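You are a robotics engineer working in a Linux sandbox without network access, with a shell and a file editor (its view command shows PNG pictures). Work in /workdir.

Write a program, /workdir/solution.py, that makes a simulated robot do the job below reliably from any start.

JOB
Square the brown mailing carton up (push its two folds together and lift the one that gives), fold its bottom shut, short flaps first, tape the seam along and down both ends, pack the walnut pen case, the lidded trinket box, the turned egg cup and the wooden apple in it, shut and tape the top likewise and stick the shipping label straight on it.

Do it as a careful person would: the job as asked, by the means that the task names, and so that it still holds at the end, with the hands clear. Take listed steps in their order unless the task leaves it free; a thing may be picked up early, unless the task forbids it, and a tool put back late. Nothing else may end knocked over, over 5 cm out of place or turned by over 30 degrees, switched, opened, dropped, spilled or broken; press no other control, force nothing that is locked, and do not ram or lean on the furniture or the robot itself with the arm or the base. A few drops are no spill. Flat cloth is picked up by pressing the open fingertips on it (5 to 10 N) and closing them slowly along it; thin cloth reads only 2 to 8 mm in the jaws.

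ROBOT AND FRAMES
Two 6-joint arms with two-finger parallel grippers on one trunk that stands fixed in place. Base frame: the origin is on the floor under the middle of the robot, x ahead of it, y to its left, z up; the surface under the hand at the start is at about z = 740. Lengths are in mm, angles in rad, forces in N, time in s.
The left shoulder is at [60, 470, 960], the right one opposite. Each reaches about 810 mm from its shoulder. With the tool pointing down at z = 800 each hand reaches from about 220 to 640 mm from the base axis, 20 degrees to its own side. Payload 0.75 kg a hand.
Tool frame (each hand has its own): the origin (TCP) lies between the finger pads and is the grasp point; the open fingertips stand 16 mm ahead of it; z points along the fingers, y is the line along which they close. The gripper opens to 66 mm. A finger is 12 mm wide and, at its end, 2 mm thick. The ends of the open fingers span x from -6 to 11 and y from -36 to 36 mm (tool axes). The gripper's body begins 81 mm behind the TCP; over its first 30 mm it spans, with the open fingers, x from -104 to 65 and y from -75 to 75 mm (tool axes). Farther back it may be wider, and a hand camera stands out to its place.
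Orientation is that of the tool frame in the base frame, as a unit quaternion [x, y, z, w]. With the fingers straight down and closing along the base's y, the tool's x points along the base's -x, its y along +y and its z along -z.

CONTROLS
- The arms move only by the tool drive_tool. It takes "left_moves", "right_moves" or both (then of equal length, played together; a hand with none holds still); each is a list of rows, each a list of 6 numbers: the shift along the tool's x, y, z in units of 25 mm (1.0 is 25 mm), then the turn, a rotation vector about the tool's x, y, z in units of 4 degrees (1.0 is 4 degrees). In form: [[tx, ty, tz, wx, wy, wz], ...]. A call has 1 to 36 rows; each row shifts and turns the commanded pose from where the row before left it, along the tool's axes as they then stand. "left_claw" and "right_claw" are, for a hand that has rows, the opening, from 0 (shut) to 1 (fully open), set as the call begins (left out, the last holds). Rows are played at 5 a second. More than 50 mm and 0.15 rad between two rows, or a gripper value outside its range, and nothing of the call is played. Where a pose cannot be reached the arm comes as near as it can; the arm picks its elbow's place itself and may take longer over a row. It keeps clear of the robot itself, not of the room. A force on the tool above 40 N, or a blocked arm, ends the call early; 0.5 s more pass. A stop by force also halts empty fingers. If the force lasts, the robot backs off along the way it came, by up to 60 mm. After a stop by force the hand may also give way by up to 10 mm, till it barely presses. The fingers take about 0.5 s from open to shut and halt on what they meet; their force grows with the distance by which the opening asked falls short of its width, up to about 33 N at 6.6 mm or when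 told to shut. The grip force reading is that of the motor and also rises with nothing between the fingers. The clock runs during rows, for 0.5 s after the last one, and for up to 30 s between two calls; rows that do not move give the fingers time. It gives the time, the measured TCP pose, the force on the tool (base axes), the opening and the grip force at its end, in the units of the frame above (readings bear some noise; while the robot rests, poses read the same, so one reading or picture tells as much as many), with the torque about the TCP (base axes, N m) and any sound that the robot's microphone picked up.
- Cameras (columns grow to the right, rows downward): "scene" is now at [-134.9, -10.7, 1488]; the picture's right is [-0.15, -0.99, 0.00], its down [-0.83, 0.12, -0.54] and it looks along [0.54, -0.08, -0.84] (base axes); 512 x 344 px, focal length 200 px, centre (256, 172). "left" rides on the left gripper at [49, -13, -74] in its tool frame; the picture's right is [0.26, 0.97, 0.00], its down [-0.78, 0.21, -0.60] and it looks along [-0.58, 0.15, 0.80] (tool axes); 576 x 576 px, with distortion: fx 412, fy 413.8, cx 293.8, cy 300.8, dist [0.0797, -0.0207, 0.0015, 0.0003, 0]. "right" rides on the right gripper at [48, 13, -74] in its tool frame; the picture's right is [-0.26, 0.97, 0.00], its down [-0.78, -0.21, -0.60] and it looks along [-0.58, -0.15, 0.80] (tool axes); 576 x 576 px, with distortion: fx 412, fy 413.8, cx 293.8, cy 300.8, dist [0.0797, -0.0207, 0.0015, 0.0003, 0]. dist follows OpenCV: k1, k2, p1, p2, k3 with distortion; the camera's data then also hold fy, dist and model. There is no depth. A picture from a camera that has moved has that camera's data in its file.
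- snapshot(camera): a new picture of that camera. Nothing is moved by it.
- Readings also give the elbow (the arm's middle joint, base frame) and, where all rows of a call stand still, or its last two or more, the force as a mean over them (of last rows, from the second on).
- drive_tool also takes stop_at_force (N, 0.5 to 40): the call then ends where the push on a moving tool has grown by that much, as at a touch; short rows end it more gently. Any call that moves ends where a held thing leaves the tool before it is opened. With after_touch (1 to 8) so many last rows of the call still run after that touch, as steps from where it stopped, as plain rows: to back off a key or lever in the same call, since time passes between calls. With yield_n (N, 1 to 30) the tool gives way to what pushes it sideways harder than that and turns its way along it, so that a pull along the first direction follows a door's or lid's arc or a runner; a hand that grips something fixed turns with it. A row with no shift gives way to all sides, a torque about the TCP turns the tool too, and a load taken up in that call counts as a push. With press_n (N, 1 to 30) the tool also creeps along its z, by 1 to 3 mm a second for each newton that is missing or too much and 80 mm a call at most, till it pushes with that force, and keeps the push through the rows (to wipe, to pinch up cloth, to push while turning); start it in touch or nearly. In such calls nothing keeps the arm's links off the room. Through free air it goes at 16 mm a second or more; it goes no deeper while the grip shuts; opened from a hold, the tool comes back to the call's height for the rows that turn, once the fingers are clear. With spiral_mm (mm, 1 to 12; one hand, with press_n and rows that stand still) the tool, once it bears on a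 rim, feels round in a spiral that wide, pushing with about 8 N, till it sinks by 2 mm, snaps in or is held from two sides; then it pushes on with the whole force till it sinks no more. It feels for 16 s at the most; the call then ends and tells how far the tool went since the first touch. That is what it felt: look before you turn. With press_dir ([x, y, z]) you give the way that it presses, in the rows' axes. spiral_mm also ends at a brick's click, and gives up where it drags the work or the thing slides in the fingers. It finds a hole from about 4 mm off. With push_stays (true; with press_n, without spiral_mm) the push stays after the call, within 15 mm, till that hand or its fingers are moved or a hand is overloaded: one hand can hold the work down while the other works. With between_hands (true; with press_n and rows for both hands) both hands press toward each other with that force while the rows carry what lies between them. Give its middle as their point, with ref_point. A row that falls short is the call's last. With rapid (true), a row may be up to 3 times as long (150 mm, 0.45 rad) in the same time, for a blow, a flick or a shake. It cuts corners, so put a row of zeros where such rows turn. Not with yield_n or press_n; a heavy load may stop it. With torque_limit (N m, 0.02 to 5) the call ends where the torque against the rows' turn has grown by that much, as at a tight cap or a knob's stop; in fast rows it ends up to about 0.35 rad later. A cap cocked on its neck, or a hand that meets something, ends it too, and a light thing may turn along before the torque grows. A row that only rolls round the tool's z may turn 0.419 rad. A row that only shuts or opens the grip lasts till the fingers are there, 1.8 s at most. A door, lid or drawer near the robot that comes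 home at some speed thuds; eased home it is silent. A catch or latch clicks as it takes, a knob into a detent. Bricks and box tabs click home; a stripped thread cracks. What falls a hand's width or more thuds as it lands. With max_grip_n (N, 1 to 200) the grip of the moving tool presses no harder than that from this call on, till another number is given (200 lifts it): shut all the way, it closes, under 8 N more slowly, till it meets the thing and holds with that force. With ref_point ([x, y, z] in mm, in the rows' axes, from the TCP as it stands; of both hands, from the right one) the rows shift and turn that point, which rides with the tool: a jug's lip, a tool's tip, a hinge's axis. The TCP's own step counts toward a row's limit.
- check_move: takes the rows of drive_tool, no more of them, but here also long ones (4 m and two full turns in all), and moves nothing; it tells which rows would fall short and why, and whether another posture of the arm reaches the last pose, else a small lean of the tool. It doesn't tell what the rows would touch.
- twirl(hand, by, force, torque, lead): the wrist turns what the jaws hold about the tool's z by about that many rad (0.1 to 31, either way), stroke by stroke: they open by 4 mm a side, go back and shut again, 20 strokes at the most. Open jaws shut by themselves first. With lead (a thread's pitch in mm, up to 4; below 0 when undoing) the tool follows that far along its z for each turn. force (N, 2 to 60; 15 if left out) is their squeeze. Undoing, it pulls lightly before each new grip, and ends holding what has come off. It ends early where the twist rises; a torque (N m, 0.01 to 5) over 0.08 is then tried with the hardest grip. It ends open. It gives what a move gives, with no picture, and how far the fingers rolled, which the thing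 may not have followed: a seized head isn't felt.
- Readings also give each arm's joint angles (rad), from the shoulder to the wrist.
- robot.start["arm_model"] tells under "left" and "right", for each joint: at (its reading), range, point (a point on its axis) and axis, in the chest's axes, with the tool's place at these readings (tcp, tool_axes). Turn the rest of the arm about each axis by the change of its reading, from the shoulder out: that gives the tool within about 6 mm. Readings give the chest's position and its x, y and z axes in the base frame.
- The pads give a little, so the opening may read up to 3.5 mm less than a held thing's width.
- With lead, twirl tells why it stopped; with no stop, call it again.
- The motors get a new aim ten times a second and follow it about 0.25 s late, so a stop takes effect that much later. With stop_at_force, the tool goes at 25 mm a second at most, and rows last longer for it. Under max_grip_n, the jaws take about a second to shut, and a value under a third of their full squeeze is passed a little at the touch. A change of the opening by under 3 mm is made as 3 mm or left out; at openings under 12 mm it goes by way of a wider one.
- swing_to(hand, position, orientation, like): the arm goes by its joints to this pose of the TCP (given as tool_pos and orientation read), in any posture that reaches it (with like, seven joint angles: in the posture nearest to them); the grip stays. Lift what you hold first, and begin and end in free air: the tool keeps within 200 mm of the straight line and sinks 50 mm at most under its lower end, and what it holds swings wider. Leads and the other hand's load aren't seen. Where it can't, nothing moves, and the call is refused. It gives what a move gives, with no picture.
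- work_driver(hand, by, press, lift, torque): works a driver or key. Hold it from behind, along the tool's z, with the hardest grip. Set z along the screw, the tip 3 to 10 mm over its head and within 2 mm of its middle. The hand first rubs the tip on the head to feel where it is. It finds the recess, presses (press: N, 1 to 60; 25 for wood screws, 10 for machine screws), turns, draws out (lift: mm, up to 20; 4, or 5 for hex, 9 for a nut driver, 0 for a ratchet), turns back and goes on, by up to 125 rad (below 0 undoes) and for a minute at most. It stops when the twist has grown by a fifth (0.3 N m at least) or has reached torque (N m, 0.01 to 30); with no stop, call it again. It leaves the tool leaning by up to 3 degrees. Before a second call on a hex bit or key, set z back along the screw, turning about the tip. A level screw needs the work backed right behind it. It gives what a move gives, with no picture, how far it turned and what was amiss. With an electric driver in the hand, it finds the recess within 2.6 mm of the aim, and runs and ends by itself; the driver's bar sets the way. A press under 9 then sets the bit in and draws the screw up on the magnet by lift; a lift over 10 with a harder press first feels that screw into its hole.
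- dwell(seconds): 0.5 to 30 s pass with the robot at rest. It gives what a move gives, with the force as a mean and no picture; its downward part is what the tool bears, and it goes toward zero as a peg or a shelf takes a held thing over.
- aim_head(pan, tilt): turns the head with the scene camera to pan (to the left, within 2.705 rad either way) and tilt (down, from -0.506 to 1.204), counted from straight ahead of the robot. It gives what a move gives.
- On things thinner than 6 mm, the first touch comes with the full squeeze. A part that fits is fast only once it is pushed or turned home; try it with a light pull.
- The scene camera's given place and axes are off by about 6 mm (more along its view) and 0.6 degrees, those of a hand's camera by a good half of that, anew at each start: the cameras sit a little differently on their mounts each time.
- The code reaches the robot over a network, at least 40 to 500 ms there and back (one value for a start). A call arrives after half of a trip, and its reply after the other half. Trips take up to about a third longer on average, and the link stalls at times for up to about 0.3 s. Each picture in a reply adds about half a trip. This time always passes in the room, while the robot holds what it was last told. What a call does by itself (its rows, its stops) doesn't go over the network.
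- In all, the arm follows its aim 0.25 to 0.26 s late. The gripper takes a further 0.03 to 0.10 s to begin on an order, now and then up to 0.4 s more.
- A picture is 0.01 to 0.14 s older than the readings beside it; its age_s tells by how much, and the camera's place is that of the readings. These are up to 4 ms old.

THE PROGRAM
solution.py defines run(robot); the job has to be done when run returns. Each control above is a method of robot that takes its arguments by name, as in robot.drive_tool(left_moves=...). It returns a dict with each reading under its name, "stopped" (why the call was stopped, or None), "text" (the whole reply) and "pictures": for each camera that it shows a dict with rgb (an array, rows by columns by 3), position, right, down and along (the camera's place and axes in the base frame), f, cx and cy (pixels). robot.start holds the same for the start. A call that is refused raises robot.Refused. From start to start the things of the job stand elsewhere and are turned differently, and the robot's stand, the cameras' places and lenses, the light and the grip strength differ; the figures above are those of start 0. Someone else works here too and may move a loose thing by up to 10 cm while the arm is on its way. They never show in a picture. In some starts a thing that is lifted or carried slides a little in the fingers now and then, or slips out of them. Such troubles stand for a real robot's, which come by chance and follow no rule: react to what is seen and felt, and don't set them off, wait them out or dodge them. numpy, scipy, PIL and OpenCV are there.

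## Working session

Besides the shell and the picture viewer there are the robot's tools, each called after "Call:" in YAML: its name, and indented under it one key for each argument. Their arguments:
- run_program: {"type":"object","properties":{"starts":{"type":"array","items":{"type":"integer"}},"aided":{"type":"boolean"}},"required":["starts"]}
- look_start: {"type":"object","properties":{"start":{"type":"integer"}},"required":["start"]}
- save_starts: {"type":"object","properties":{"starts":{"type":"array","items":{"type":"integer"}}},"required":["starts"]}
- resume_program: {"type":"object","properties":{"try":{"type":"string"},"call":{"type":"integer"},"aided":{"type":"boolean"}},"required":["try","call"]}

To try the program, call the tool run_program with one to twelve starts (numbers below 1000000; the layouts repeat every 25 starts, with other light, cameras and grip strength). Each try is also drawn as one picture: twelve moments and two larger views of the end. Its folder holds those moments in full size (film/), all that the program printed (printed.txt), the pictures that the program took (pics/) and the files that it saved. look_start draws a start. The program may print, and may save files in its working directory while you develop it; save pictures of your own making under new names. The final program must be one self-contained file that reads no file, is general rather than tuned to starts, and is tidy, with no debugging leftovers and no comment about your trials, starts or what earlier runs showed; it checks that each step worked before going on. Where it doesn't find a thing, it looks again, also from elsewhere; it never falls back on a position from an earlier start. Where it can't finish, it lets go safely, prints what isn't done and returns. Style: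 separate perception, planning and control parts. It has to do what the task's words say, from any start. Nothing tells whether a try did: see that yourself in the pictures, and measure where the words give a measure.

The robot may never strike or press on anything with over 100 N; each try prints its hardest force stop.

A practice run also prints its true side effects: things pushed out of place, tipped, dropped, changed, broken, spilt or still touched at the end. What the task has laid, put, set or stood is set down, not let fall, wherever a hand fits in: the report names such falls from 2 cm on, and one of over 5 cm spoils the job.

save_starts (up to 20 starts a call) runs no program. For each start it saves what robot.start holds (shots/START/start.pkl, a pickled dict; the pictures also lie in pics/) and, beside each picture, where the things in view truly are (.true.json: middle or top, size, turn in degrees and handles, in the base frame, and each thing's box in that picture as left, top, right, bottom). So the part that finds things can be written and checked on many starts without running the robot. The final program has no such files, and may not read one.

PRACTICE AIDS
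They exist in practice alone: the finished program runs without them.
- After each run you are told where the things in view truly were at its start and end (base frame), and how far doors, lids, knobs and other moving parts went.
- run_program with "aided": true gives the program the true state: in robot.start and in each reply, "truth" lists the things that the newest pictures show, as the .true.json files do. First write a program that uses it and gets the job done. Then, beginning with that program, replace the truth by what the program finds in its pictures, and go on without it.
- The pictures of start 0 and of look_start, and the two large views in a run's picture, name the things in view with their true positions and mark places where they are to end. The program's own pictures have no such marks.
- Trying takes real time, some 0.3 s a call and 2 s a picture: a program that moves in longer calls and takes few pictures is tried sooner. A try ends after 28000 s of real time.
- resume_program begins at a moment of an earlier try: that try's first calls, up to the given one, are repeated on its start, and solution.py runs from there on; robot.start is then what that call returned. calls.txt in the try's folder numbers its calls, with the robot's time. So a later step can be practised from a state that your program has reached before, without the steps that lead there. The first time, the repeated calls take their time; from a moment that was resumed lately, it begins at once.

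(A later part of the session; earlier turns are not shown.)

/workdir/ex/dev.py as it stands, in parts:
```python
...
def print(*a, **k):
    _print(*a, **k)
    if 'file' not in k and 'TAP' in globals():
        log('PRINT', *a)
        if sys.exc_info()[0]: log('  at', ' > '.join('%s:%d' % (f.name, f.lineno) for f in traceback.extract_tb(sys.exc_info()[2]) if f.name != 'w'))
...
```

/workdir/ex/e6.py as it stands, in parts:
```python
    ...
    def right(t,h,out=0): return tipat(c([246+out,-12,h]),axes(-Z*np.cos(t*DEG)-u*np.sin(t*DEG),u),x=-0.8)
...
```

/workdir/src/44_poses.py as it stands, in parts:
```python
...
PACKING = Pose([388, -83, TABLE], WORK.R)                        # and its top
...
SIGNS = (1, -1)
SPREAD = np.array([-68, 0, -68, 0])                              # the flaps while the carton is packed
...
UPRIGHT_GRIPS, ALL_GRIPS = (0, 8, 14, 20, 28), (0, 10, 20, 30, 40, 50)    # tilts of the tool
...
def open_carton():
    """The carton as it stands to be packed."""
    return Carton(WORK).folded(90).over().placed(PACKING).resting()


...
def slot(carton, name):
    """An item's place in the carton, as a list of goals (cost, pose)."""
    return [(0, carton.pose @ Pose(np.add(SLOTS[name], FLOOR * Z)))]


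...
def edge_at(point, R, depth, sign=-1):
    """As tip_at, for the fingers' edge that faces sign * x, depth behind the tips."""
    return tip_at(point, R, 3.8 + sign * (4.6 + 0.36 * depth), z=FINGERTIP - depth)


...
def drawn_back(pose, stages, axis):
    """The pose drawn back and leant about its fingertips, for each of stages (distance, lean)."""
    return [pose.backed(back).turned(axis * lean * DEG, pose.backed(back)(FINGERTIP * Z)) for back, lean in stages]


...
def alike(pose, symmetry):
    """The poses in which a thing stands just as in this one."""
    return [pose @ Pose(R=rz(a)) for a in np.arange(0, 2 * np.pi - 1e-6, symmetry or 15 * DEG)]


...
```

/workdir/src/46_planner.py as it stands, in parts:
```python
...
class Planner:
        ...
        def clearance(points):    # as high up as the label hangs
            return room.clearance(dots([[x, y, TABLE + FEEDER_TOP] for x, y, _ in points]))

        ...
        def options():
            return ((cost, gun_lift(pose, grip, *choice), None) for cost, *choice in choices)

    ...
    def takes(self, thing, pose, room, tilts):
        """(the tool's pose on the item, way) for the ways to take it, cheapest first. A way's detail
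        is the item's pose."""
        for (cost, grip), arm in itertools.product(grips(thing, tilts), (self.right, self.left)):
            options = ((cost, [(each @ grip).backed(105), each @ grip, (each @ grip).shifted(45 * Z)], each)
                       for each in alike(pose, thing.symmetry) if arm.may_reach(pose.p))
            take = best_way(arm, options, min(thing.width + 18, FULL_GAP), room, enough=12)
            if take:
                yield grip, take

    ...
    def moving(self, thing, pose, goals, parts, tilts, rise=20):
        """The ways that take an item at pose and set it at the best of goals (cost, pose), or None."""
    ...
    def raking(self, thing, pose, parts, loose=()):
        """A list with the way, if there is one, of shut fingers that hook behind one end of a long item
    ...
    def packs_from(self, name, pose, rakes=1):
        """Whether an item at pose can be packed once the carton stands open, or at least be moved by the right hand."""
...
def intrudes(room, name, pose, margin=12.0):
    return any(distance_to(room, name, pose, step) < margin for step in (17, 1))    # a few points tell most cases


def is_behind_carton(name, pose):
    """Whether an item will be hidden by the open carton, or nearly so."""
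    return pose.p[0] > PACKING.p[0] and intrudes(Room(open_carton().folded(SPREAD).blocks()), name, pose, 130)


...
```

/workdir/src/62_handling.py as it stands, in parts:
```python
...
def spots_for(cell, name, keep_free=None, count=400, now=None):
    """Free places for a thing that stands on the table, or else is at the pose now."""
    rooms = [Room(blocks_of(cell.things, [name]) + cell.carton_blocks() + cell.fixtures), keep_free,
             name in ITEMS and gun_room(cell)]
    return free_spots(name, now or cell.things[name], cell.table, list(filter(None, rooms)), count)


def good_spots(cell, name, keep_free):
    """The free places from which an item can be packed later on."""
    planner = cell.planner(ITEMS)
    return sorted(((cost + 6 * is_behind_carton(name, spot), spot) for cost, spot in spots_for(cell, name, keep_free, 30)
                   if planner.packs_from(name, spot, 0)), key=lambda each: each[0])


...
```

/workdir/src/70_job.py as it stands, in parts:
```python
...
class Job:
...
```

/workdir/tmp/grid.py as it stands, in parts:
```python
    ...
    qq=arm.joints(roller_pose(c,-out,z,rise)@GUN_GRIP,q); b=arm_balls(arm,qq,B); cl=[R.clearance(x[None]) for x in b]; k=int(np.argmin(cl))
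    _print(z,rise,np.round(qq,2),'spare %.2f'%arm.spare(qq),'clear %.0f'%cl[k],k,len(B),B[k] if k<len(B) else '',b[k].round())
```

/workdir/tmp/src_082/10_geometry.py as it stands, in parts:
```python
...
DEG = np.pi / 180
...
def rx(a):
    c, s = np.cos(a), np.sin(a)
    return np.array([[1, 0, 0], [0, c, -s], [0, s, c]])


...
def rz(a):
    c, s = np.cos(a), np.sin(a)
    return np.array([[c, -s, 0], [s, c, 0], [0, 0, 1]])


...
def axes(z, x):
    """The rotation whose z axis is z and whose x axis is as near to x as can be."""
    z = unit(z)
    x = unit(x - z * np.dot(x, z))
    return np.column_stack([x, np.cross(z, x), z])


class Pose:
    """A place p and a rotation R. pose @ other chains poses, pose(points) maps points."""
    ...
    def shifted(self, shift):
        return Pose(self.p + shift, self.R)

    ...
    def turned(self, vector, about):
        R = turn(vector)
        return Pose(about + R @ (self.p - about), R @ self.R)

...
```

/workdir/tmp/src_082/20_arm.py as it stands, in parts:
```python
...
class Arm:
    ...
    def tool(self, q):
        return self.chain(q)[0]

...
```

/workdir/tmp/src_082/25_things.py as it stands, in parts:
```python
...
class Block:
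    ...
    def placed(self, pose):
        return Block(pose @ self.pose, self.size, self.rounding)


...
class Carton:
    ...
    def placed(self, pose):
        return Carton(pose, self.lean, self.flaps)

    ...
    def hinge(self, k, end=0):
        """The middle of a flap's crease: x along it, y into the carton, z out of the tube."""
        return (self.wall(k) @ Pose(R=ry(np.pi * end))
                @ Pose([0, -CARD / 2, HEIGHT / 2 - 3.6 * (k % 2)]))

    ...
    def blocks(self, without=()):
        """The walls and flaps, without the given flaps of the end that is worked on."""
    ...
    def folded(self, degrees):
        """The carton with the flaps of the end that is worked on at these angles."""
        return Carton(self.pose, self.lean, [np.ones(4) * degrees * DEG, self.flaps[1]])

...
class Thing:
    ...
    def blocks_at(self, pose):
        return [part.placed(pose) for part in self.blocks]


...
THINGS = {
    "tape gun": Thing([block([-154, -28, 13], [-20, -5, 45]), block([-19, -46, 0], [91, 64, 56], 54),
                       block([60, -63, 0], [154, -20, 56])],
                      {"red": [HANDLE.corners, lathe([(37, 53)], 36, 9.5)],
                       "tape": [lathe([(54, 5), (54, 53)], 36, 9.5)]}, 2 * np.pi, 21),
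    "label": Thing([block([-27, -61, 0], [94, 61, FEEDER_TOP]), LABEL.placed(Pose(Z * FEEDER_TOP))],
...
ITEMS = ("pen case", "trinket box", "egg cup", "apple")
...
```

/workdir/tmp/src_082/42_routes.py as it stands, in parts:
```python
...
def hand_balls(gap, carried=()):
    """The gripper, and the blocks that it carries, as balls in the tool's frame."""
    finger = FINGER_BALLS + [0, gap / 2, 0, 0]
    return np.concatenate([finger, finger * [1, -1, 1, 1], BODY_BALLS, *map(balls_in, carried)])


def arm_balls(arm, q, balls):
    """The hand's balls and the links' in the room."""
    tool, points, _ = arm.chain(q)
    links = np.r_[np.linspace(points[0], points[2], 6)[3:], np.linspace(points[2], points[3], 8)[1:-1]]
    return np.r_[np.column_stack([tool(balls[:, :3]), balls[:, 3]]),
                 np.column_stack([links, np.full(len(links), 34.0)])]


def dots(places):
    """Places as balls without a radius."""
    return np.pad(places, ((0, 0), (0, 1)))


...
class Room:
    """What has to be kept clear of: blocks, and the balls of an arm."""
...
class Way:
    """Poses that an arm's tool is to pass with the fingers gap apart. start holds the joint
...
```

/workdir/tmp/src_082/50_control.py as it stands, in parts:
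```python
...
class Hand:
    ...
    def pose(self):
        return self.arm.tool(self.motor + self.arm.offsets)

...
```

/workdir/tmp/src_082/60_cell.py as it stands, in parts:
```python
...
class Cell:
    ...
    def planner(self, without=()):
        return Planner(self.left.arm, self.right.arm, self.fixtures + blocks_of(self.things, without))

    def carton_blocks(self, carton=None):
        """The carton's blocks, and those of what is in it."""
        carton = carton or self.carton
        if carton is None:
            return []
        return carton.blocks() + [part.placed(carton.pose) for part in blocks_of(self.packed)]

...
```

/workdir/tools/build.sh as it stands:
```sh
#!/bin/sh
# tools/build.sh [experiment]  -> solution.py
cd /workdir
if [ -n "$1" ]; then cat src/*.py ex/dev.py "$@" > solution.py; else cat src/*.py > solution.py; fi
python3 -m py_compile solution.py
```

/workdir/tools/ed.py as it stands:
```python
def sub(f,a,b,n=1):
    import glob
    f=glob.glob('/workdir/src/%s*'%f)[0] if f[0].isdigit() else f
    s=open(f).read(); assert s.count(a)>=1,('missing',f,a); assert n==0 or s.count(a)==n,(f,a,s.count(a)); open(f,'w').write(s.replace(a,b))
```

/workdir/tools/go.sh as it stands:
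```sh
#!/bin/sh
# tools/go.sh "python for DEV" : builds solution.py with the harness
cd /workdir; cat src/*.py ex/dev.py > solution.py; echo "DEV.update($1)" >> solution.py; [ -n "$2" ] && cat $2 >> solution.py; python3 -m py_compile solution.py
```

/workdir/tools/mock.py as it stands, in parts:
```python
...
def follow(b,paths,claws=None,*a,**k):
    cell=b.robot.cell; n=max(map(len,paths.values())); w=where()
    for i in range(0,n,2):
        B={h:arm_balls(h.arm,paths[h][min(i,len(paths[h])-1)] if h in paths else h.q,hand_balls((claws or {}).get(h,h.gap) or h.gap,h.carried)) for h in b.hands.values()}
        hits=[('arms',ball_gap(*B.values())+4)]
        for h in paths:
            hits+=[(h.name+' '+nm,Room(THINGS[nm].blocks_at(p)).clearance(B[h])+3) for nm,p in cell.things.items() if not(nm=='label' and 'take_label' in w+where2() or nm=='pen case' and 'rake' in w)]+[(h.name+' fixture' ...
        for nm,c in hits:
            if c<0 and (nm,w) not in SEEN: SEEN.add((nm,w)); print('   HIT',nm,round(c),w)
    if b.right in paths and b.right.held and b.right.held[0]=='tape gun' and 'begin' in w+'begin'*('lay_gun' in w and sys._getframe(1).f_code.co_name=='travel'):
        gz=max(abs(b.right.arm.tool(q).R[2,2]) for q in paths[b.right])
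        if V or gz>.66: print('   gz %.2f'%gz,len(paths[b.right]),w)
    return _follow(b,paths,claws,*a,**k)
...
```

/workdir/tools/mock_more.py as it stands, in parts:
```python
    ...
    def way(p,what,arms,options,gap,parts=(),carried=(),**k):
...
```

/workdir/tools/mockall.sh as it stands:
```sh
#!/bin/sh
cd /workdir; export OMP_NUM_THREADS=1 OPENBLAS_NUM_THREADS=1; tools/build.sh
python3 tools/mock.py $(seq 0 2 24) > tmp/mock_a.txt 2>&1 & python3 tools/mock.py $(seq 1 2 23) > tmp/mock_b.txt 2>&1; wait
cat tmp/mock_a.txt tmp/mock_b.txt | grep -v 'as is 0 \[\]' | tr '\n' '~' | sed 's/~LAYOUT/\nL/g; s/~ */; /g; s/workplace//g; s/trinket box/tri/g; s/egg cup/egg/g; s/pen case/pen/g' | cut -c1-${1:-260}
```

```bash
cd /workdir && cat > tmp/e1.py <<'E'
import sys; sys.path.append('/workdir/tools')
from ed import sub
sub('46','''        for sign in SIGNS:
            grip = carton.placed(Pose()).hinge(2) @ Pose([0, 0, -3], axes(-Z, sign * X))
            poses = (drawn_back(carton.pose @ grip, ((105, 36), (50, 27), (25, 16)), -carton.pose.R[:, 0])
''','''        for more, sign in itertools.product((0, 5), SIGNS):
            grip = carton.placed(Pose()).hinge(2) @ Pose([0, 0, -3], axes(-Z, sign * X))
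            poses = (drawn_back(carton.pose @ grip, ((105, 36 + more), (50, 27 + more), (25, 16 + more)), -carton.pose.R[:, 0])
''')
sub('46','''            options.append((0, poses, goal))
        return self.way("stand the carton up"''','''            options.append((0.6 * more, poses, goal))
        return self.way("stand the carton up"''')
E
python3 tmp/e1.py
cat >> tools/mock_more.py <<'E'
if os.environ.get('RAKE'):
    _fetch=fetch
    def fetch(cell,name,*a,**k):
        r=_fetch(cell,name,*a,**k)
        if r is None and name=='pen case':
            p=cell.planner(ITEMS); thing=THINGS[name]; pose=cell.things[name]; fixed=Room(p.blocks+cell.carton_blocks())
            remote=lambda pose:min(np.linalg.norm(pose(170 * end * X) - p.right.shoulder) for end in SIGNS)
            print('  FETCH failed',pose.p[:2],round(pose.yaw/DEG),'lean',round(cell.carton.lean/DEG),cell.carton.pose.p[:2])
            for each,end,angle in itertools.product(alike(pose,np.pi),SIGNS,(55,40,25)):
                track = [each.turned(-end * a * DEG * Z, each(-60 * end * X)) for a in np.linspace(0, angle, 5)]
                g=remote(each) - remote(track[-1]); o=[]
                if g<0: continue
                for tilt, skew, sign in itertools.product((15, 25, 35, 45, 52), (0, 25, -25), SIGNS):
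                    hook = edge_at(np.array([52 * end, 20, 26]), rz(skew * DEG) @ rx(tilt * DEG) @ axes(-Z, sign * Y), 16, -sign); behind = hook.shifted(8 * Y)
                    poses = [(each @ behind).shifted(55 * Z), each @ behind, *[on @ hook for on in track[1:]], (track[-1] @ behind).shifted(55 * Z)]
                    o.append((round(Way(p.right,poses,0,hand_balls(0),fixed).room),tilt,skew))
                print('     ',each(52*end*X)[:2].round(),angle,'gain %.0f'%g,'clear %.0f'%fixed.clearance(dots(np.concatenate([on(thing.skin) for on in track[1:]]))),max(o))
        return r
E
export OMP_NUM_THREADS=1 OPENBLAS_NUM_THREADS=1; r(){ k=$1; shift; RAKE=1 MOVE=$k JIT=$k LAST='pack the pen case' python3 tools/mock.py $@ | cut -c1-130; }; r 1 17 > tmp/ma.txt & r 3 19; wait; cat tmp/ma.txt;  JIT=2 LAST='stand it bottom up' python3 tools/mock.py 9 | cut -c1-100
```

```text
LAYOUT 19
   workplace [(390, -215, -82)] ['trinket box', 'egg cup'] 2s
   workplace as is 0 [] 1s
   workplace as is 0 [] 1s
   rake (24, 45, -25)
   rake (24, 45, -25)
   moved pen case [ 650. -146.] [ 596. -110.]
  FETCH failed [ 596.4 -110. ] -123 lean 90 [388. -83.]
      [ 568. -154.] 40 gain 6 clear -2 (-6, 45, 25)
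      [ 568. -154.] 25 gain 21 clear 0 (0, 25, 0)
      [624. -66.] 40 gain 8 clear 44 (-1000, 52, 25)
      [624. -66.] 25 gain 12 clear 45 (-1000, 52, 25)
  FAILED pack the pen case : the pen case doesn't get into the carton @ stepper:56 > <lambda>:3094 > pack:2530
LAYOUT 17
   workplace [(420, -130, -87)] ['trinket box', 'apple', 'pen case'] 5s
   moved pen case [ 591. -141.] [618. -46.]
   workplace [(420, -130, -87)] ['trinket box', 'apple'] 2s
   workplace as is 0 [] 1s
  FETCH failed [618.2 -45.9] 132 lean 2 [ 423.3 -199.4]
      [583.  -7.] 55 gain 67 clear -14 (-1000, 52, 25)
      [583.  -7.] 40 gain 43 clear -13 (-1000, 52, 25)
      [583.  -7.] 25 gain 17 clear -2 (-1000, 52, 25)
      [653. -84.] 55 gain 90 clear -6 (-1000, 52, 25)
      [653. -84.] 40 gain 70 clear 20 (-1000, 52, 25)
      [653. -84.] 25 gain 45 clear 23 (-1000, 52, 25)
      [653. -84.] 55 gain 168 clear -0 (-9, 52, 0)
      [653. -84.] 40 gain 121 clear 21 (-9, 52, 0)
      [653. -84.] 25 gain 66 clear 25 (-9, 52, 0)
      [583.  -7.] 55 gain 184 clear -0 (5, 52, 0)
      [583.  -7.] 40 gain 145 clear -0 (5, 52, 0)
      [583.  -7.] 25 gain 94 clear -0 (5, 52, 0)
   workplace as is 0 [] 1s
  FETCH failed [618.2 -45.9] 132 lean 90 [388. -83.]
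      [583.  -7.] 55 gain 67 clear -14 (-1000, 52, 25)
      [583.  -7.] 40 gain 43 clear -13 (-1000, 52, 25)
      [583.  -7.] 25 gain 17 clear -2 (-1000, 52, 25)
      [653. -84.] 55 gain 90 clear -6 (-1000, 52, 25)
      [653. -84.] 40 gain 70 clear 20 (-1000, 52, 25)
      [653. -84.] 25 gain 45 clear 34 (-1000, 52, 25)
      [653. -84.] 55 gain 168 clear 19 (-9, 52, 0)
      [653. -84.] 40 gain 121 clear 35 (-9, 52, 0)
      [653. -84.] 25 gain 66 clear 34 (-9, 52, 0)
      [583.  -7.] 55 gain 184 clear 15 (-11, 45, 0)
      [583.  -7.] 40 gain 145 clear 22 (-11, 45, 0)
      [583.  -7.] 25 gain 94 clear 46 (-11, 45, 0)
  FAILED pack the pen case : the pen case doesn't get into the carton @ stepper:56 > <lambda>:3094 > pack:2530
LAYOUT 9
   workplace [(390, -170, -96)] ['trinket box', 'apple', 'egg cup'] 5s
   workplace as is 0 [] 1s
   workplace as is 0 [] 1s
```

```bash
cd /workdir && cat > tmp/e1.py <<'E'
import sys; sys.path.append('/workdir/tools')
from ed import sub
sub('70','''        fetches the items that would be hard to reach behind it."""''','''        gathers the items at the right hand, so that the carton won't stand between them and it."""''')
sub('70','''                far = [name for name in unfetched if is_behind_carton(name, cell.things[name])
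                       or not cell.planner(ITEMS).packs_from(name, cell.things[name])]
''','''                far = [name for name in unfetched if not cell.planner(ITEMS).packs_from(name, cell.things[name])
                       or (cell.things[name].p[1] > BESIDE and any(spot.p[1] < BESIDE - 10 for _, spot in good_spots(cell, name, room)[:1]))]
''')
sub('46','''def is_behind_carton(name, pose):
    """Whether an item will be hidden by the open carton, or nearly so."""
    return pose.p[0] > PACKING.p[0] and intrudes(Room(open_carton().folded(SPREAD).blocks()), name, pose, 130)


''','')
sub('62','''    return sorted(((cost + 6 * is_behind_carton(name, spot), spot) for cost, spot in spots_for(cell, name, keep_free, 30)
                   if planner.packs_from(name, spot, 0)), key=lambda each: each[0])
''','''    return [(cost, spot) for cost, spot in spots_for(cell, name, keep_free, 30) if planner.packs_from(name, spot)]
''')
sub('44','''PARKED = {''','''BESIDE = -250                                                    # right of this y, items are handy for packing
PARKED = {''')
sub('46','''0.006 * np.hypot(x - pose.p[0], y - pose.p[1])
''','''0.006 * np.hypot(x - pose.p[0], y - pose.p[1])
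        cost += 4 * (y > BESIDE - 10)
''')
sub('46','''    def packs_from(self, name, pose, rakes=1):''','''    def packs_from(self, name, pose):''')
sub('46','''                or bool(self.moving(thing, pose, slot(carton, name), parts, UPRIGHT_GRIPS, 100))
                or any(way.room > 8 and self.packs_from(name, way.detail[-1], 0)
                       for way in (self.raking(thing, pose, parts) if thing.symmetry and rakes else ())))
''','''                or bool(self.moving(thing, pose, slot(carton, name), parts, UPRIGHT_GRIPS, 100)))
''')
E
python3 tmp/e1.py; grep -n "packs_from" src/*.py tools/mock*.py | cut -c1-120; cat >> tools/mock_more.py <<'E'
_sq=Job.square_up
def square_up(job):
    print('   items',[(n[:3],*job.cell.things[n].p[:2].round().astype(int).tolist()) for n in ITEMS if job.cell.things[n].p[1]>BESIDE]); _sq(job)
Job.square_up=square_up
E
tools/mockall.sh 400 | sed 's/\[\(([-0-9, ]*)[, ]*\)*\] \[[^]]*\] [0-9]*s;//g; s/as is 0 \[[^]]*\] [0-9]*s;//g; s/ pics.*//' | cut -c1-170
```

```text
src/46_planner.py:309:    def packs_from(self, name, pose):
src/62_handling.py:144:    return [(cost, spot) for cost, spot in spots_for(cell, name, keep_free, 30) if planner.packs_
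src/70_job.py:52:                far = [name for name in unfetched if not cell.planner(ITEMS).packs_from(name, cell.thin
LAYOUT 0;   items []; OK calls 631
L 2;   rake (28, 35, -55); rake (28, 35, -55); items []; OK calls 671
L 4;   rake (21, 35, -55); rake (21, 35, -55); items []; OK calls 640
L 6;   items []; OK calls 633
L 8;   items []; OK calls 635
L 10;   HIT right apple 0 arrive:2052<close_in:2276; items []; OK calls 637
L 12;   rake (23, 35, -40); rake (23, 35, -40); items []; OK calls 658
L 14;   rake (34, 35, -40); rake (34, 35, -40); items []; OK calls 630
L 16;   items []; OK calls 626
L 18;   items [('app', 580, -170)]; HIT right fixture -3 arrive:2052<stand_up:2638; OK calls 649
L 20;   items []; OK calls 616
L 22;   items []; OK calls 650
L 24;   HIT right label -7 move_item:2344<<genexpr>:2452; HIT right label -6 begin:2135<put_down:2350; items []; OK calls 619
L 1;   items []; OK calls 651
L 3;   rake (26, 25, -25); rake (26, 25, -25); items []; HIT right fixture -3 arrive:2052<stand_up:2638; OK calls 658
L 5;   items []; OK calls 641
L 7;   items []; HIT right fixture -3 arrive:2052<stand_up:2638; OK calls 631
L 9;   items []; OK calls 626
L 11;   items []; OK calls 639
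L 13;   rake (6, 52, -55); rake (6, 52, -55); items []; OK calls 643
L 15;   items []; OK calls 638
L 17;   items []; OK calls 615
L 19;   rake (26, 45, -55); rake (26, 45, -55); items []; OK calls 673
L 21;   rake (24, 35, -55); rake (24, 35, -55); items []; OK calls 632
L 23;   items []; OK calls 626
```

```bash
cd /workdir && sed -i 's/options.append((0.6 \* more, poses, goal))/options.append((3 * more, poses, goal))/' src/46_planner.py && export OMP_NUM_THREADS=1 OPENBLAS_NUM_THREADS=1; cat > tools/stress.sh <<'E'
#!/bin/sh
# tools/stress.sh k1 k2 : whole job in the mock with arm errors and one random item move
cd /workdir; export OMP_NUM_THREADS=1 OPENBLAS_NUM_THREADS=1
MOVE=$1 JIT=$1 python3 tools/mock.py > tmp/s$1.txt 2>&1 & MOVE=$2 JIT=$2 python3 tools/mock.py > tmp/s$2.txt 2>&1; wait
for k in $1 $2; do echo "seed $k: $(grep -c 'OK calls' tmp/s$k.txt) ok"; awk '/^LAYOUT/{l=$2;m=""} /moved/{m=$0} /FAIL|Error/{print l,m,$0} /HIT/{print l,$0}' tmp/s$k.txt | cut -c1-200; done
E
chmod +x tools/stress.sh; time tools/stress.sh 3 5
```

```text
Still running in the background as job /tmp/bash_jobs.1000/e359df96b9ca (pid 27244).
```

```bash
cat /tmp/bash_jobs.1000/e359df96b9ca/stdout | cut -c1-200; cat /tmp/bash_jobs.1000/e359df96b9ca/stderr
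```

```text
seed 3: 25 ok
5    HIT right label -6 move_item:2344<<genexpr>:2452
5    HIT right label -2 begin:2135<put_down:2350
6    HIT left label -5 begin:2135<put_down:2350
6    HIT left label -6 put_down:2351<move_item:2345
12    HIT right egg cup -1 move_item:2344<<genexpr>:2452
12    HIT left label -3 begin:2135<put_down:2350
12    HIT left label -2 put_down:2351<move_item:2345
12    HIT left label -4 move_item:2344<fetch:2495
20    HIT right label -4 move_item:2344<<genexpr>:2452
20    HIT right label -1 begin:2135<put_down:2350
23    HIT right pen case 0 take_gun:2381<put_aside:2458
seed 5: 25 ok
3    HIT left label -4 begin:2135<put_down:2350
3    HIT left label -2 put_down:2351<move_item:2345
3    HIT right label -5 move_item:2344<fetch:2492
3    HIT right label -4 begin:2135<put_down:2350
12    HIT left label -15 move_item:2344<fetch:2495
12    HIT left label -13 begin:2135<put_down:2350
14    HIT left label -5 move_item:2344<fetch:2495
14    HIT left label -1 begin:2135<put_down:2350
18    HIT right trinket box -2 arrive:2052<close_in:2276
18    HIT right egg cup 0 arrive:2052<close_in:2276
20    HIT right label 0 move_item:2344<<genexpr>:2452
22    HIT right fixture 0 close_in:2266<close_in:51
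24    HIT right label -8 move_item:2344<<genexpr>:2452
24    HIT right label -5 begin:2135<put_down:2350

real	10m19.420s
user	19m44.799s
sys	0m15.864s
```

```bash
cd /workdir && cat src/25_things.py | sed -n 1,95p; sed -n 1,134p src/42_routes.py
```

```text
# ======================================================================================
# Models of the things
# ======================================================================================

LONG, SHORT, HEIGHT, FLAP, CARD = 210.0, 140.0, 101.0, 71.0, 3.4
SQUARE = np.pi / 2


class Block:
    """A box-shaped solid: its middle's pose, its size and the radius of its upright edges."""

    def __init__(self, pose, size, rounding=0.0):
        self.pose, self.size, self.rounding = pose, np.array(size, float), rounding

    @property
    def corners(self):
        return box_corners(self.pose, self.size)

    @property
    def skin(self):
        """Points all round its sides."""
        half = self.size / 2
        angles = np.linspace(0, 2 * np.pi, 13)[:-1]
        core = np.array([[x, y] for x in np.linspace(-1, 1, 7) for y in np.linspace(-1, 1, 7)
                         if max(abs(x), abs(y)) == 1]) * (half[:2] - self.rounding)
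        ring = self.rounding * np.column_stack([np.cos(angles), np.sin(angles)])
        rim = np.unique(np.round((core[:, None] + ring).reshape(-1, 2)), axis=0)
        return self.pose([[x, y, z] for x, y in rim for z in (-half[2], 0, half[2])])

    def placed(self, pose):
        return Block(pose @ self.pose, self.size, self.rounding)


def block(low, high, rounding=0.0):
    low, high = np.array(low, float), np.array(high, float)
    return Block(Pose((low + high) / 2), high - low, rounding)


class Carton:
    """The carton. Its frame lies in the tube's middle, x along the long walls and z toward the
    end that is worked on. Walls 0 to 3 face -y, +x, +y and -x. lean is the short walls' angle
    to x; flaps holds the inward angles of the four flaps at the +z end, then at the other."""

    def __init__(self, pose, lean=SQUARE, flaps=None):
        self.pose, self.lean = pose, lean
        self.flaps = np.zeros((2, 4)) if flaps is None else np.array(flaps, float)

    def placed(self, pose):
        return Carton(pose, self.lean, self.flaps)

    def wall(self, k):
        """The middle of a wall's inner face: x along the wall, y into the carton."""
        middle = (X * LONG / 2 if k % 2 else -rz(self.lean)[:, 0] * SHORT / 2) * (1 if k < 2 else -1)
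        return self.pose @ Pose(middle, rz((self.lean if k % 2 else 0) + np.pi * (k // 2)))

    def hinge(self, k, end=0):
        """The middle of a flap's crease: x along it, y into the carton, z out of the tube."""
        return (self.wall(k) @ Pose(R=ry(np.pi * end))
                @ Pose([0, -CARD / 2, HEIGHT / 2 - 3.6 * (k % 2)]))

    def flap(self, k, end=0, angle=None):
        """As hinge, but with z along the flap."""
        return self.hinge(k, end) @ Pose(R=rx(-(self.flaps[end, k] if angle is None else angle)))

    def blocks(self, without=()):
        """The walls and flaps, without the given flaps of the end that is worked on."""
        parts = []
        for k, width in enumerate((LONG, SHORT) * 2):
            tall = HEIGHT / 2 - 3.6 * (k % 2)
            wall = block([-width / 2 - 1, -CARD, -tall], [width / 2 + 1, 0, tall])
            sheet = block([2.5 - width / 2, -CARD / 2, 0], [width / 2 - 2.5, CARD / 2, FLAP + 0.3])
            parts.append(wall.placed(self.wall(k)))
            parts += [sheet.placed(self.flap(k, end)) for end in (0, 1) if end or k not in without]
        return parts

    def boxes(self, without=()):
        return np.array([part.corners for part in self.blocks(without)])

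    def covers(self, point):
        """Whether a point lies within the carton's outline, as seen from above."""
        outline = cv2.convexHull(np.float32(self.boxes().reshape(-1, 3)[:, :2]))
        return cv2.pointPolygonTest(outline, tuple(point[:2]), False) >= 0

    def resting(self):
        """The carton moved up or down onto the table."""
        low = self.boxes(without=range(4))[..., 2].min()
        return self.placed(self.pose.shifted(Z * (TABLE - low)))

    def folded(self, degrees):
        """The carton with the flaps of the end that is worked on at these angles."""
        return Carton(self.pose, self.lean, [np.ones(4) * degrees * DEG, self.flaps[1]])

    @property
    def place(self):
        """Where a lying carton lies, as lying_carton takes it."""
# ======================================================================================
# Planning: keeping clear
# ======================================================================================

# Balls (x, y, z, radius) that cover a finger, counted from its inner face, and the gripper's body.
FINGER_BALLS = np.array([[3.8, 2, 11, 5], [4, 4, 2, 9], [4, 7, -12, 13], [-7, 12, -28, 13],
                         [11, 12, -28, 13], [-15, 16, -45, 15], [15, 16, -45, 15],
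                         [-8, 16, -68, 16], [8, 16, -68, 16]])
BODY_BALLS = np.array([[x, y, -92, 18] for x in (-20, 12) for y in (-62, -31, 0, 31, 62)]
                      + [[x, y, -122, 25] for x in (-81, -53) for y in (-10, 10)]
                      + [[54, -10, -86, 19], [54, 10, -86, 19], [-10, 0, -122, 33],
                         [0, 0, -165, 38], [0, 0, -200, 40]])
FINGERS = 2 * len(FINGER_BALLS)


def balls_in(part):
    """Balls that cover a block."""
    radius = max(part.size.min() * 0.62, 14.0)
    counts = np.ceil(part.size / (1.62 * radius)).astype(int)
    grid = itertools.product(*[((np.arange(n) + 0.5) / n - 0.5) * s for n, s in zip(counts, part.size)])
    centres = part.pose(list(grid))
    return np.column_stack([centres, np.full(len(centres), radius)])


def hand_balls(gap, carried=()):
    """The gripper, and the blocks that it carries, as balls in the tool's frame."""
    finger = FINGER_BALLS + [0, gap / 2, 0, 0]
    return np.concatenate([finger, finger * [1, -1, 1, 1], BODY_BALLS, *map(balls_in, carried)])


def arm_balls(arm, q, balls):
    """The hand's balls and the links' in the room."""
    tool, points, _ = arm.chain(q)
    links = np.r_[np.linspace(points[0], points[2], 6)[3:], np.linspace(points[2], points[3], 8)[1:-1]]
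    return np.r_[np.column_stack([tool(balls[:, :3]), balls[:, 3]]),
                 np.column_stack([links, np.full(len(links), 34.0)])]


def dots(places):
    """Places as balls without a radius."""
    return np.pad(places, ((0, 0), (0, 1)))


def ball_gap(some, others):
    return np.min(cdist(some[:, :3], others[:, :3]) - some[:, 3:] - others[:, 3])


class Room:
    """What has to be kept clear of: blocks, and the balls of an arm."""

    def __init__(self, blocks, other=None):
        self.centres = np.array([part.pose.p for part in blocks])
        self.turns = np.array([part.pose.R for part in blocks])
        self.halves = np.array([part.size / 2 for part in blocks])
        self.rounding = np.array([[part.rounding] for part in blocks])
        self.other = other

    def clearance(self, balls):
        local = (balls[None, :, :3] - self.centres[:, None]) @ self.turns
        beyond = np.abs(local) - self.halves[:, None]
        x, y, z = beyond[..., 0] + self.rounding, beyond[..., 1] + self.rounding, beyond[..., 2]
        side = np.hypot(np.maximum(x, 0), np.maximum(y, 0)) + np.minimum(np.maximum(x, y), 0) - self.rounding
        distance = np.hypot(np.maximum(side, 0), np.maximum(z, 0)) + np.minimum(np.maximum(side, z), 0)
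        least = np.min(distance - balls[:, 3])
        if self.other is not None:
            least = min(least, ball_gap(balls, self.other) - 10)
        return least


def plan_route(arm, balls, start, goal, room, held=None, margin=22.0):
    """Sets of joint angles from start to goal between which the arm keeps clear. An item that it holds
    (name, pose on the tool) is kept upright; the gun on edge, as it would twist in the fingers if flat."""
    reach = np.array([600, 600, 450, 250, 250, 150.0])

    def clearance(q):
        leeway = 0.0
        if held and held[0] != "peeled label":
            upright = arm.tool(q).R[2] @ held[1].R[:, 2]
            leeway = 0.55 - abs(upright) if held[0] == "tape gun" else upright - np.cos(35 * DEG)
        return min(room.clearance(arm_balls(arm, q, balls)), margin + 150 * leeway)

    def length(corners):
        return sum(np.linalg.norm((b - a) * reach) for a, b in zip(corners, corners[1:]))

    ends = [(q, clearance(q) - 2) for q in (start, goal)]

    def free(a, b):
        count = int(length([a, b]) / 14) + 2
        for k in sorted(range(1, count + 1), key=lambda k: (k < count, -(k & -k))):
            q = a + (b - a) * k / count
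            if clearance(q) < min(margin, *[room + 0.1 * length([q, end]) for end, room in ends]):
                return False
        return True

    def ways_out(q):
        tool = arm.tool(q)
        for back, up in ((0, 0), (50, 0), (0, 70), (60, 60), (0, 150), (120, 0), (50, 170), (30, 260)):
            out = arm.joints(tool.backed(back).shifted(Z * up), q)
            if back + up == 0:
                yield [q]
            elif arm.spare(out) > 0 and out[4] * np.sign(q[4]) > 0.2 and free(q, out):
                yield [q, out]

    def shortened(corners):
        kept = [0]
        while kept[-1] < len(corners) - 1:
            kept.append(next(k for k in range(len(corners) - 1, 0, -1)
                             if k == kept[-1] + 1 or free(corners[kept[-1]], corners[k])))
        return [corners[k] for k in kept]

    if free(start, goal):
        return [start, goal]
    trees = [list(ways_out(start)), list(ways_out(goal))]
    for first, last in sorted(itertools.product(*trees), key=lambda pair: length(pair[0] + pair[1][::-1])):
        if free(first[-1], last[-1]):
            return first + last[::-1]

    # Trees of ways grow from both ends, toward postures chosen by chance, till they meet.
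    rng, found = np.random.default_rng(0), []
    for attempt in range(4000):
        tree, opposite = trees if attempt % 2 else trees[::-1]
        spread = np.array([0.5, 0.5, 0.5, 0.9, 0.7, 1.0]) * min(0.5 + attempt / 800, 1.5)
        target = start + (goal - start) * rng.uniform() + spread * rng.normal(size=6) - [0, 0.3, 0, 0, 0, 0]
        branch = min(tree, key=lambda way: length([way[-1], target]))
        q = branch[-1] + (target - branch[-1]) * min(1, rng.uniform(60, 400) / length([branch[-1], target]))
        if arm.spare(q) > 0.02 and abs(q[4]) > 0.25 and free(branch[-1], q):
            tree.append(branch + [q])
            mate = min(opposite, key=lambda way: length([way[-1], q]))
            if free(q, mate[-1]):
                found.append(shortened((tree[-1] + mate[::-1])[::1 if attempt % 2 else -1]))
        if len(found) >= 5 or found and attempt > 600:
            return min(found, key=length)
    raise Failed(f"the {arm.name} arm finds no clear way to {np.round(arm.tool(goal).p)}")
```

```bash
cd /workdir && cat > tmp/e1.py <<'E'
import sys; sys.path.append('/workdir/tools')
from ed import sub
sub('46','''        is the item's pose."""
        for (cost, grip), arm in''','''        is the item's pose. From under something, it is lifted aslant."""
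        lifts = [45 * Z] + [rz(45 * k * DEG) @ [-35, 0, 45] for k in (0, 1, -1, 2, -2, 3, -3, 4)]
        lift = next((lift for lift in lifts if room.clearance(dots(pose.shifted(lift)(thing.skin))) > 6), lifts[0])
        for (cost, grip), arm in''')
sub('46','''each @ grip, (each @ grip).shifted(45 * Z)], each)''','''each @ grip, (each @ grip).shifted(lift)], each)''')
E
python3 tmp/e1.py; export OMP_NUM_THREADS=1 OPENBLAS_NUM_THREADS=1; r(){ k=$1; shift; MOVE=$k JIT=$k LAST='make room' python3 tools/mock.py $@ | grep -v 'workplace\|items' | cut -c1-130; }; r 5 12 24 3 > tmp/ma.txt & r 3 5 6; wait; cat tmp/ma.txt; grep -n "LABEL\b\|FEEDER" src/25_things.py
```

```text
LAYOUT 5
   moved apple [409.   2.] [477.  43.]
   HIT right label -6 move_item:2346<<genexpr>:2454
   HIT right label -2 begin:2137<put_down:2352
LAYOUT 6
   HIT left label -5 begin:2137<put_down:2352
   HIT left label -6 put_down:2353<move_item:2347
   moved apple [520. 100.] [493. 146.]
LAYOUT 12
   moved trinket box [562.  92.] [606. 109.]
   rake (23, 35, -40)
   rake (23, 35, -40)
   HIT left label -15 move_item:2346<fetch:2497
   HIT left label -13 begin:2137<put_down:2352
LAYOUT 24
   moved apple [394. 117.] [334.  91.]
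   HIT right label -8 move_item:2346<<genexpr>:2454
   HIT right label -5 begin:2137<put_down:2352
LAYOUT 3
   HIT left label -4 begin:2137<put_down:2352
   HIT left label -2 put_down:2353<move_item:2347
   moved trinket box [309. 164.] [362. 165.]
   rake (30, 25, -25)
   rake (30, 25, -25)
   HIT right label -5 move_item:2346<fetch:2494
   HIT right label -4 begin:2137<put_down:2352
152:LABEL, FEEDER_TOP = block([-50, -30, -0.2], [50, 30, 0]), 75.0
162:    "label": Thing([block([-27, -61, 0], [94, 61, FEEDER_TOP]), LABEL.placed(Pose(Z * FEEDER_TOP))],
163:                   {"white": [LABEL.corners + Z * FEEDER_TOP]}, 2 * np.pi),
164:    "peeled label": Thing([block([-50, -32, -24], [54, 32, 10])], {"white": [LABEL.corners]}, 2 * np.pi),
```

```bash
cd /workdir && python3 - <<'E'
s=open('tools/mock.py').read()
old="        for nm,c in hits:\n"
new="""        for h in paths:
            if h.held and h.held[0] in ITEMS:
                q=paths[h][min(i,len(paths[h])-1)]; B[h]=np.r_[arm_balls(h.arm,q,hand_balls(h.gap)),dots((h.arm.tool(q)@h.held[1])(THINGS[h.held[0]].skin))]
                hits=[x for x in hits if x[0]!=h.name+' label']+[(h.name+' label (real, '+h.held[0]+')',Room(THINGS['label'].blocks_at(cell.things['label'])).clearance(B[h])-2)]
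        for nm,c in hits:
"""
open('tools/mock.py','w').write(s.replace(old,new))
E
export OMP_NUM_THREADS=1 OPENBLAS_NUM_THREADS=1; r(){ k=$1; shift; MOVE=$k JIT=$k LAST='make room' python3 tools/mock.py $@ | grep -v 'workplace\|items' | cut -c1-130; }; r 5 12 24 3 > tmp/ma.txt & r 3 5 6; wait; cat tmp/ma.txt
```

```text
LAYOUT 5
   moved apple [409.   2.] [477.  43.]
LAYOUT 6
   moved apple [520. 100.] [493. 146.]
LAYOUT 12
   moved trinket box [562.  92.] [606. 109.]
   rake (23, 35, -40)
   rake (23, 35, -40)
LAYOUT 24
   moved apple [394. 117.] [334.  91.]
LAYOUT 3
   moved trinket box [309. 164.] [362. 165.]
   rake (30, 25, -25)
   rake (30, 25, -25)
```

```bash
cd /workdir; tools/mockall.sh 400 | sed 's/\[\(([-0-9, ]*)[, ]*\)*\] \[[^]]*\] [0-9]*s;//g; s/as is 0 \[[^]]*\] [0-9]*s;//g; s/ pics.*//; s/rake ([^)]*); //g; s/items \[\]; //' | tr '\n' ' ' | cut -c1-1200; rm -rf tmp/src_083; cp -r src tmp/src_083; tools/go.sh "tries=12"
```

```text
LAYOUT 0;   OK calls 631 L 2;   OK calls 671 L 4;   OK calls 640 L 6;   OK calls 633 L 8;   OK calls 635 L 10;   HIT right apple 0 arrive:2054<close_in:2278; OK calls 637 L 12;   OK calls 658 L 14;   OK calls 630 L 16;   OK calls 626 L 18;   items [('app', 580, -170)]; OK calls 660 L 20;   OK calls 616 L 22;   OK calls 649 L 24;   OK calls 619 L 1;   OK calls 651 L 3;   OK calls 672 L 5;   OK calls 641 L 7;   OK calls 641 L 9;   OK calls 626 L 11;   OK calls 639 L 13;   OK calls 643 L 15;   OK calls 638 L 17;   OK calls 615 L 19;   OK calls 673 L 21;   OK calls 632 L 23;   OK calls 636 
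```

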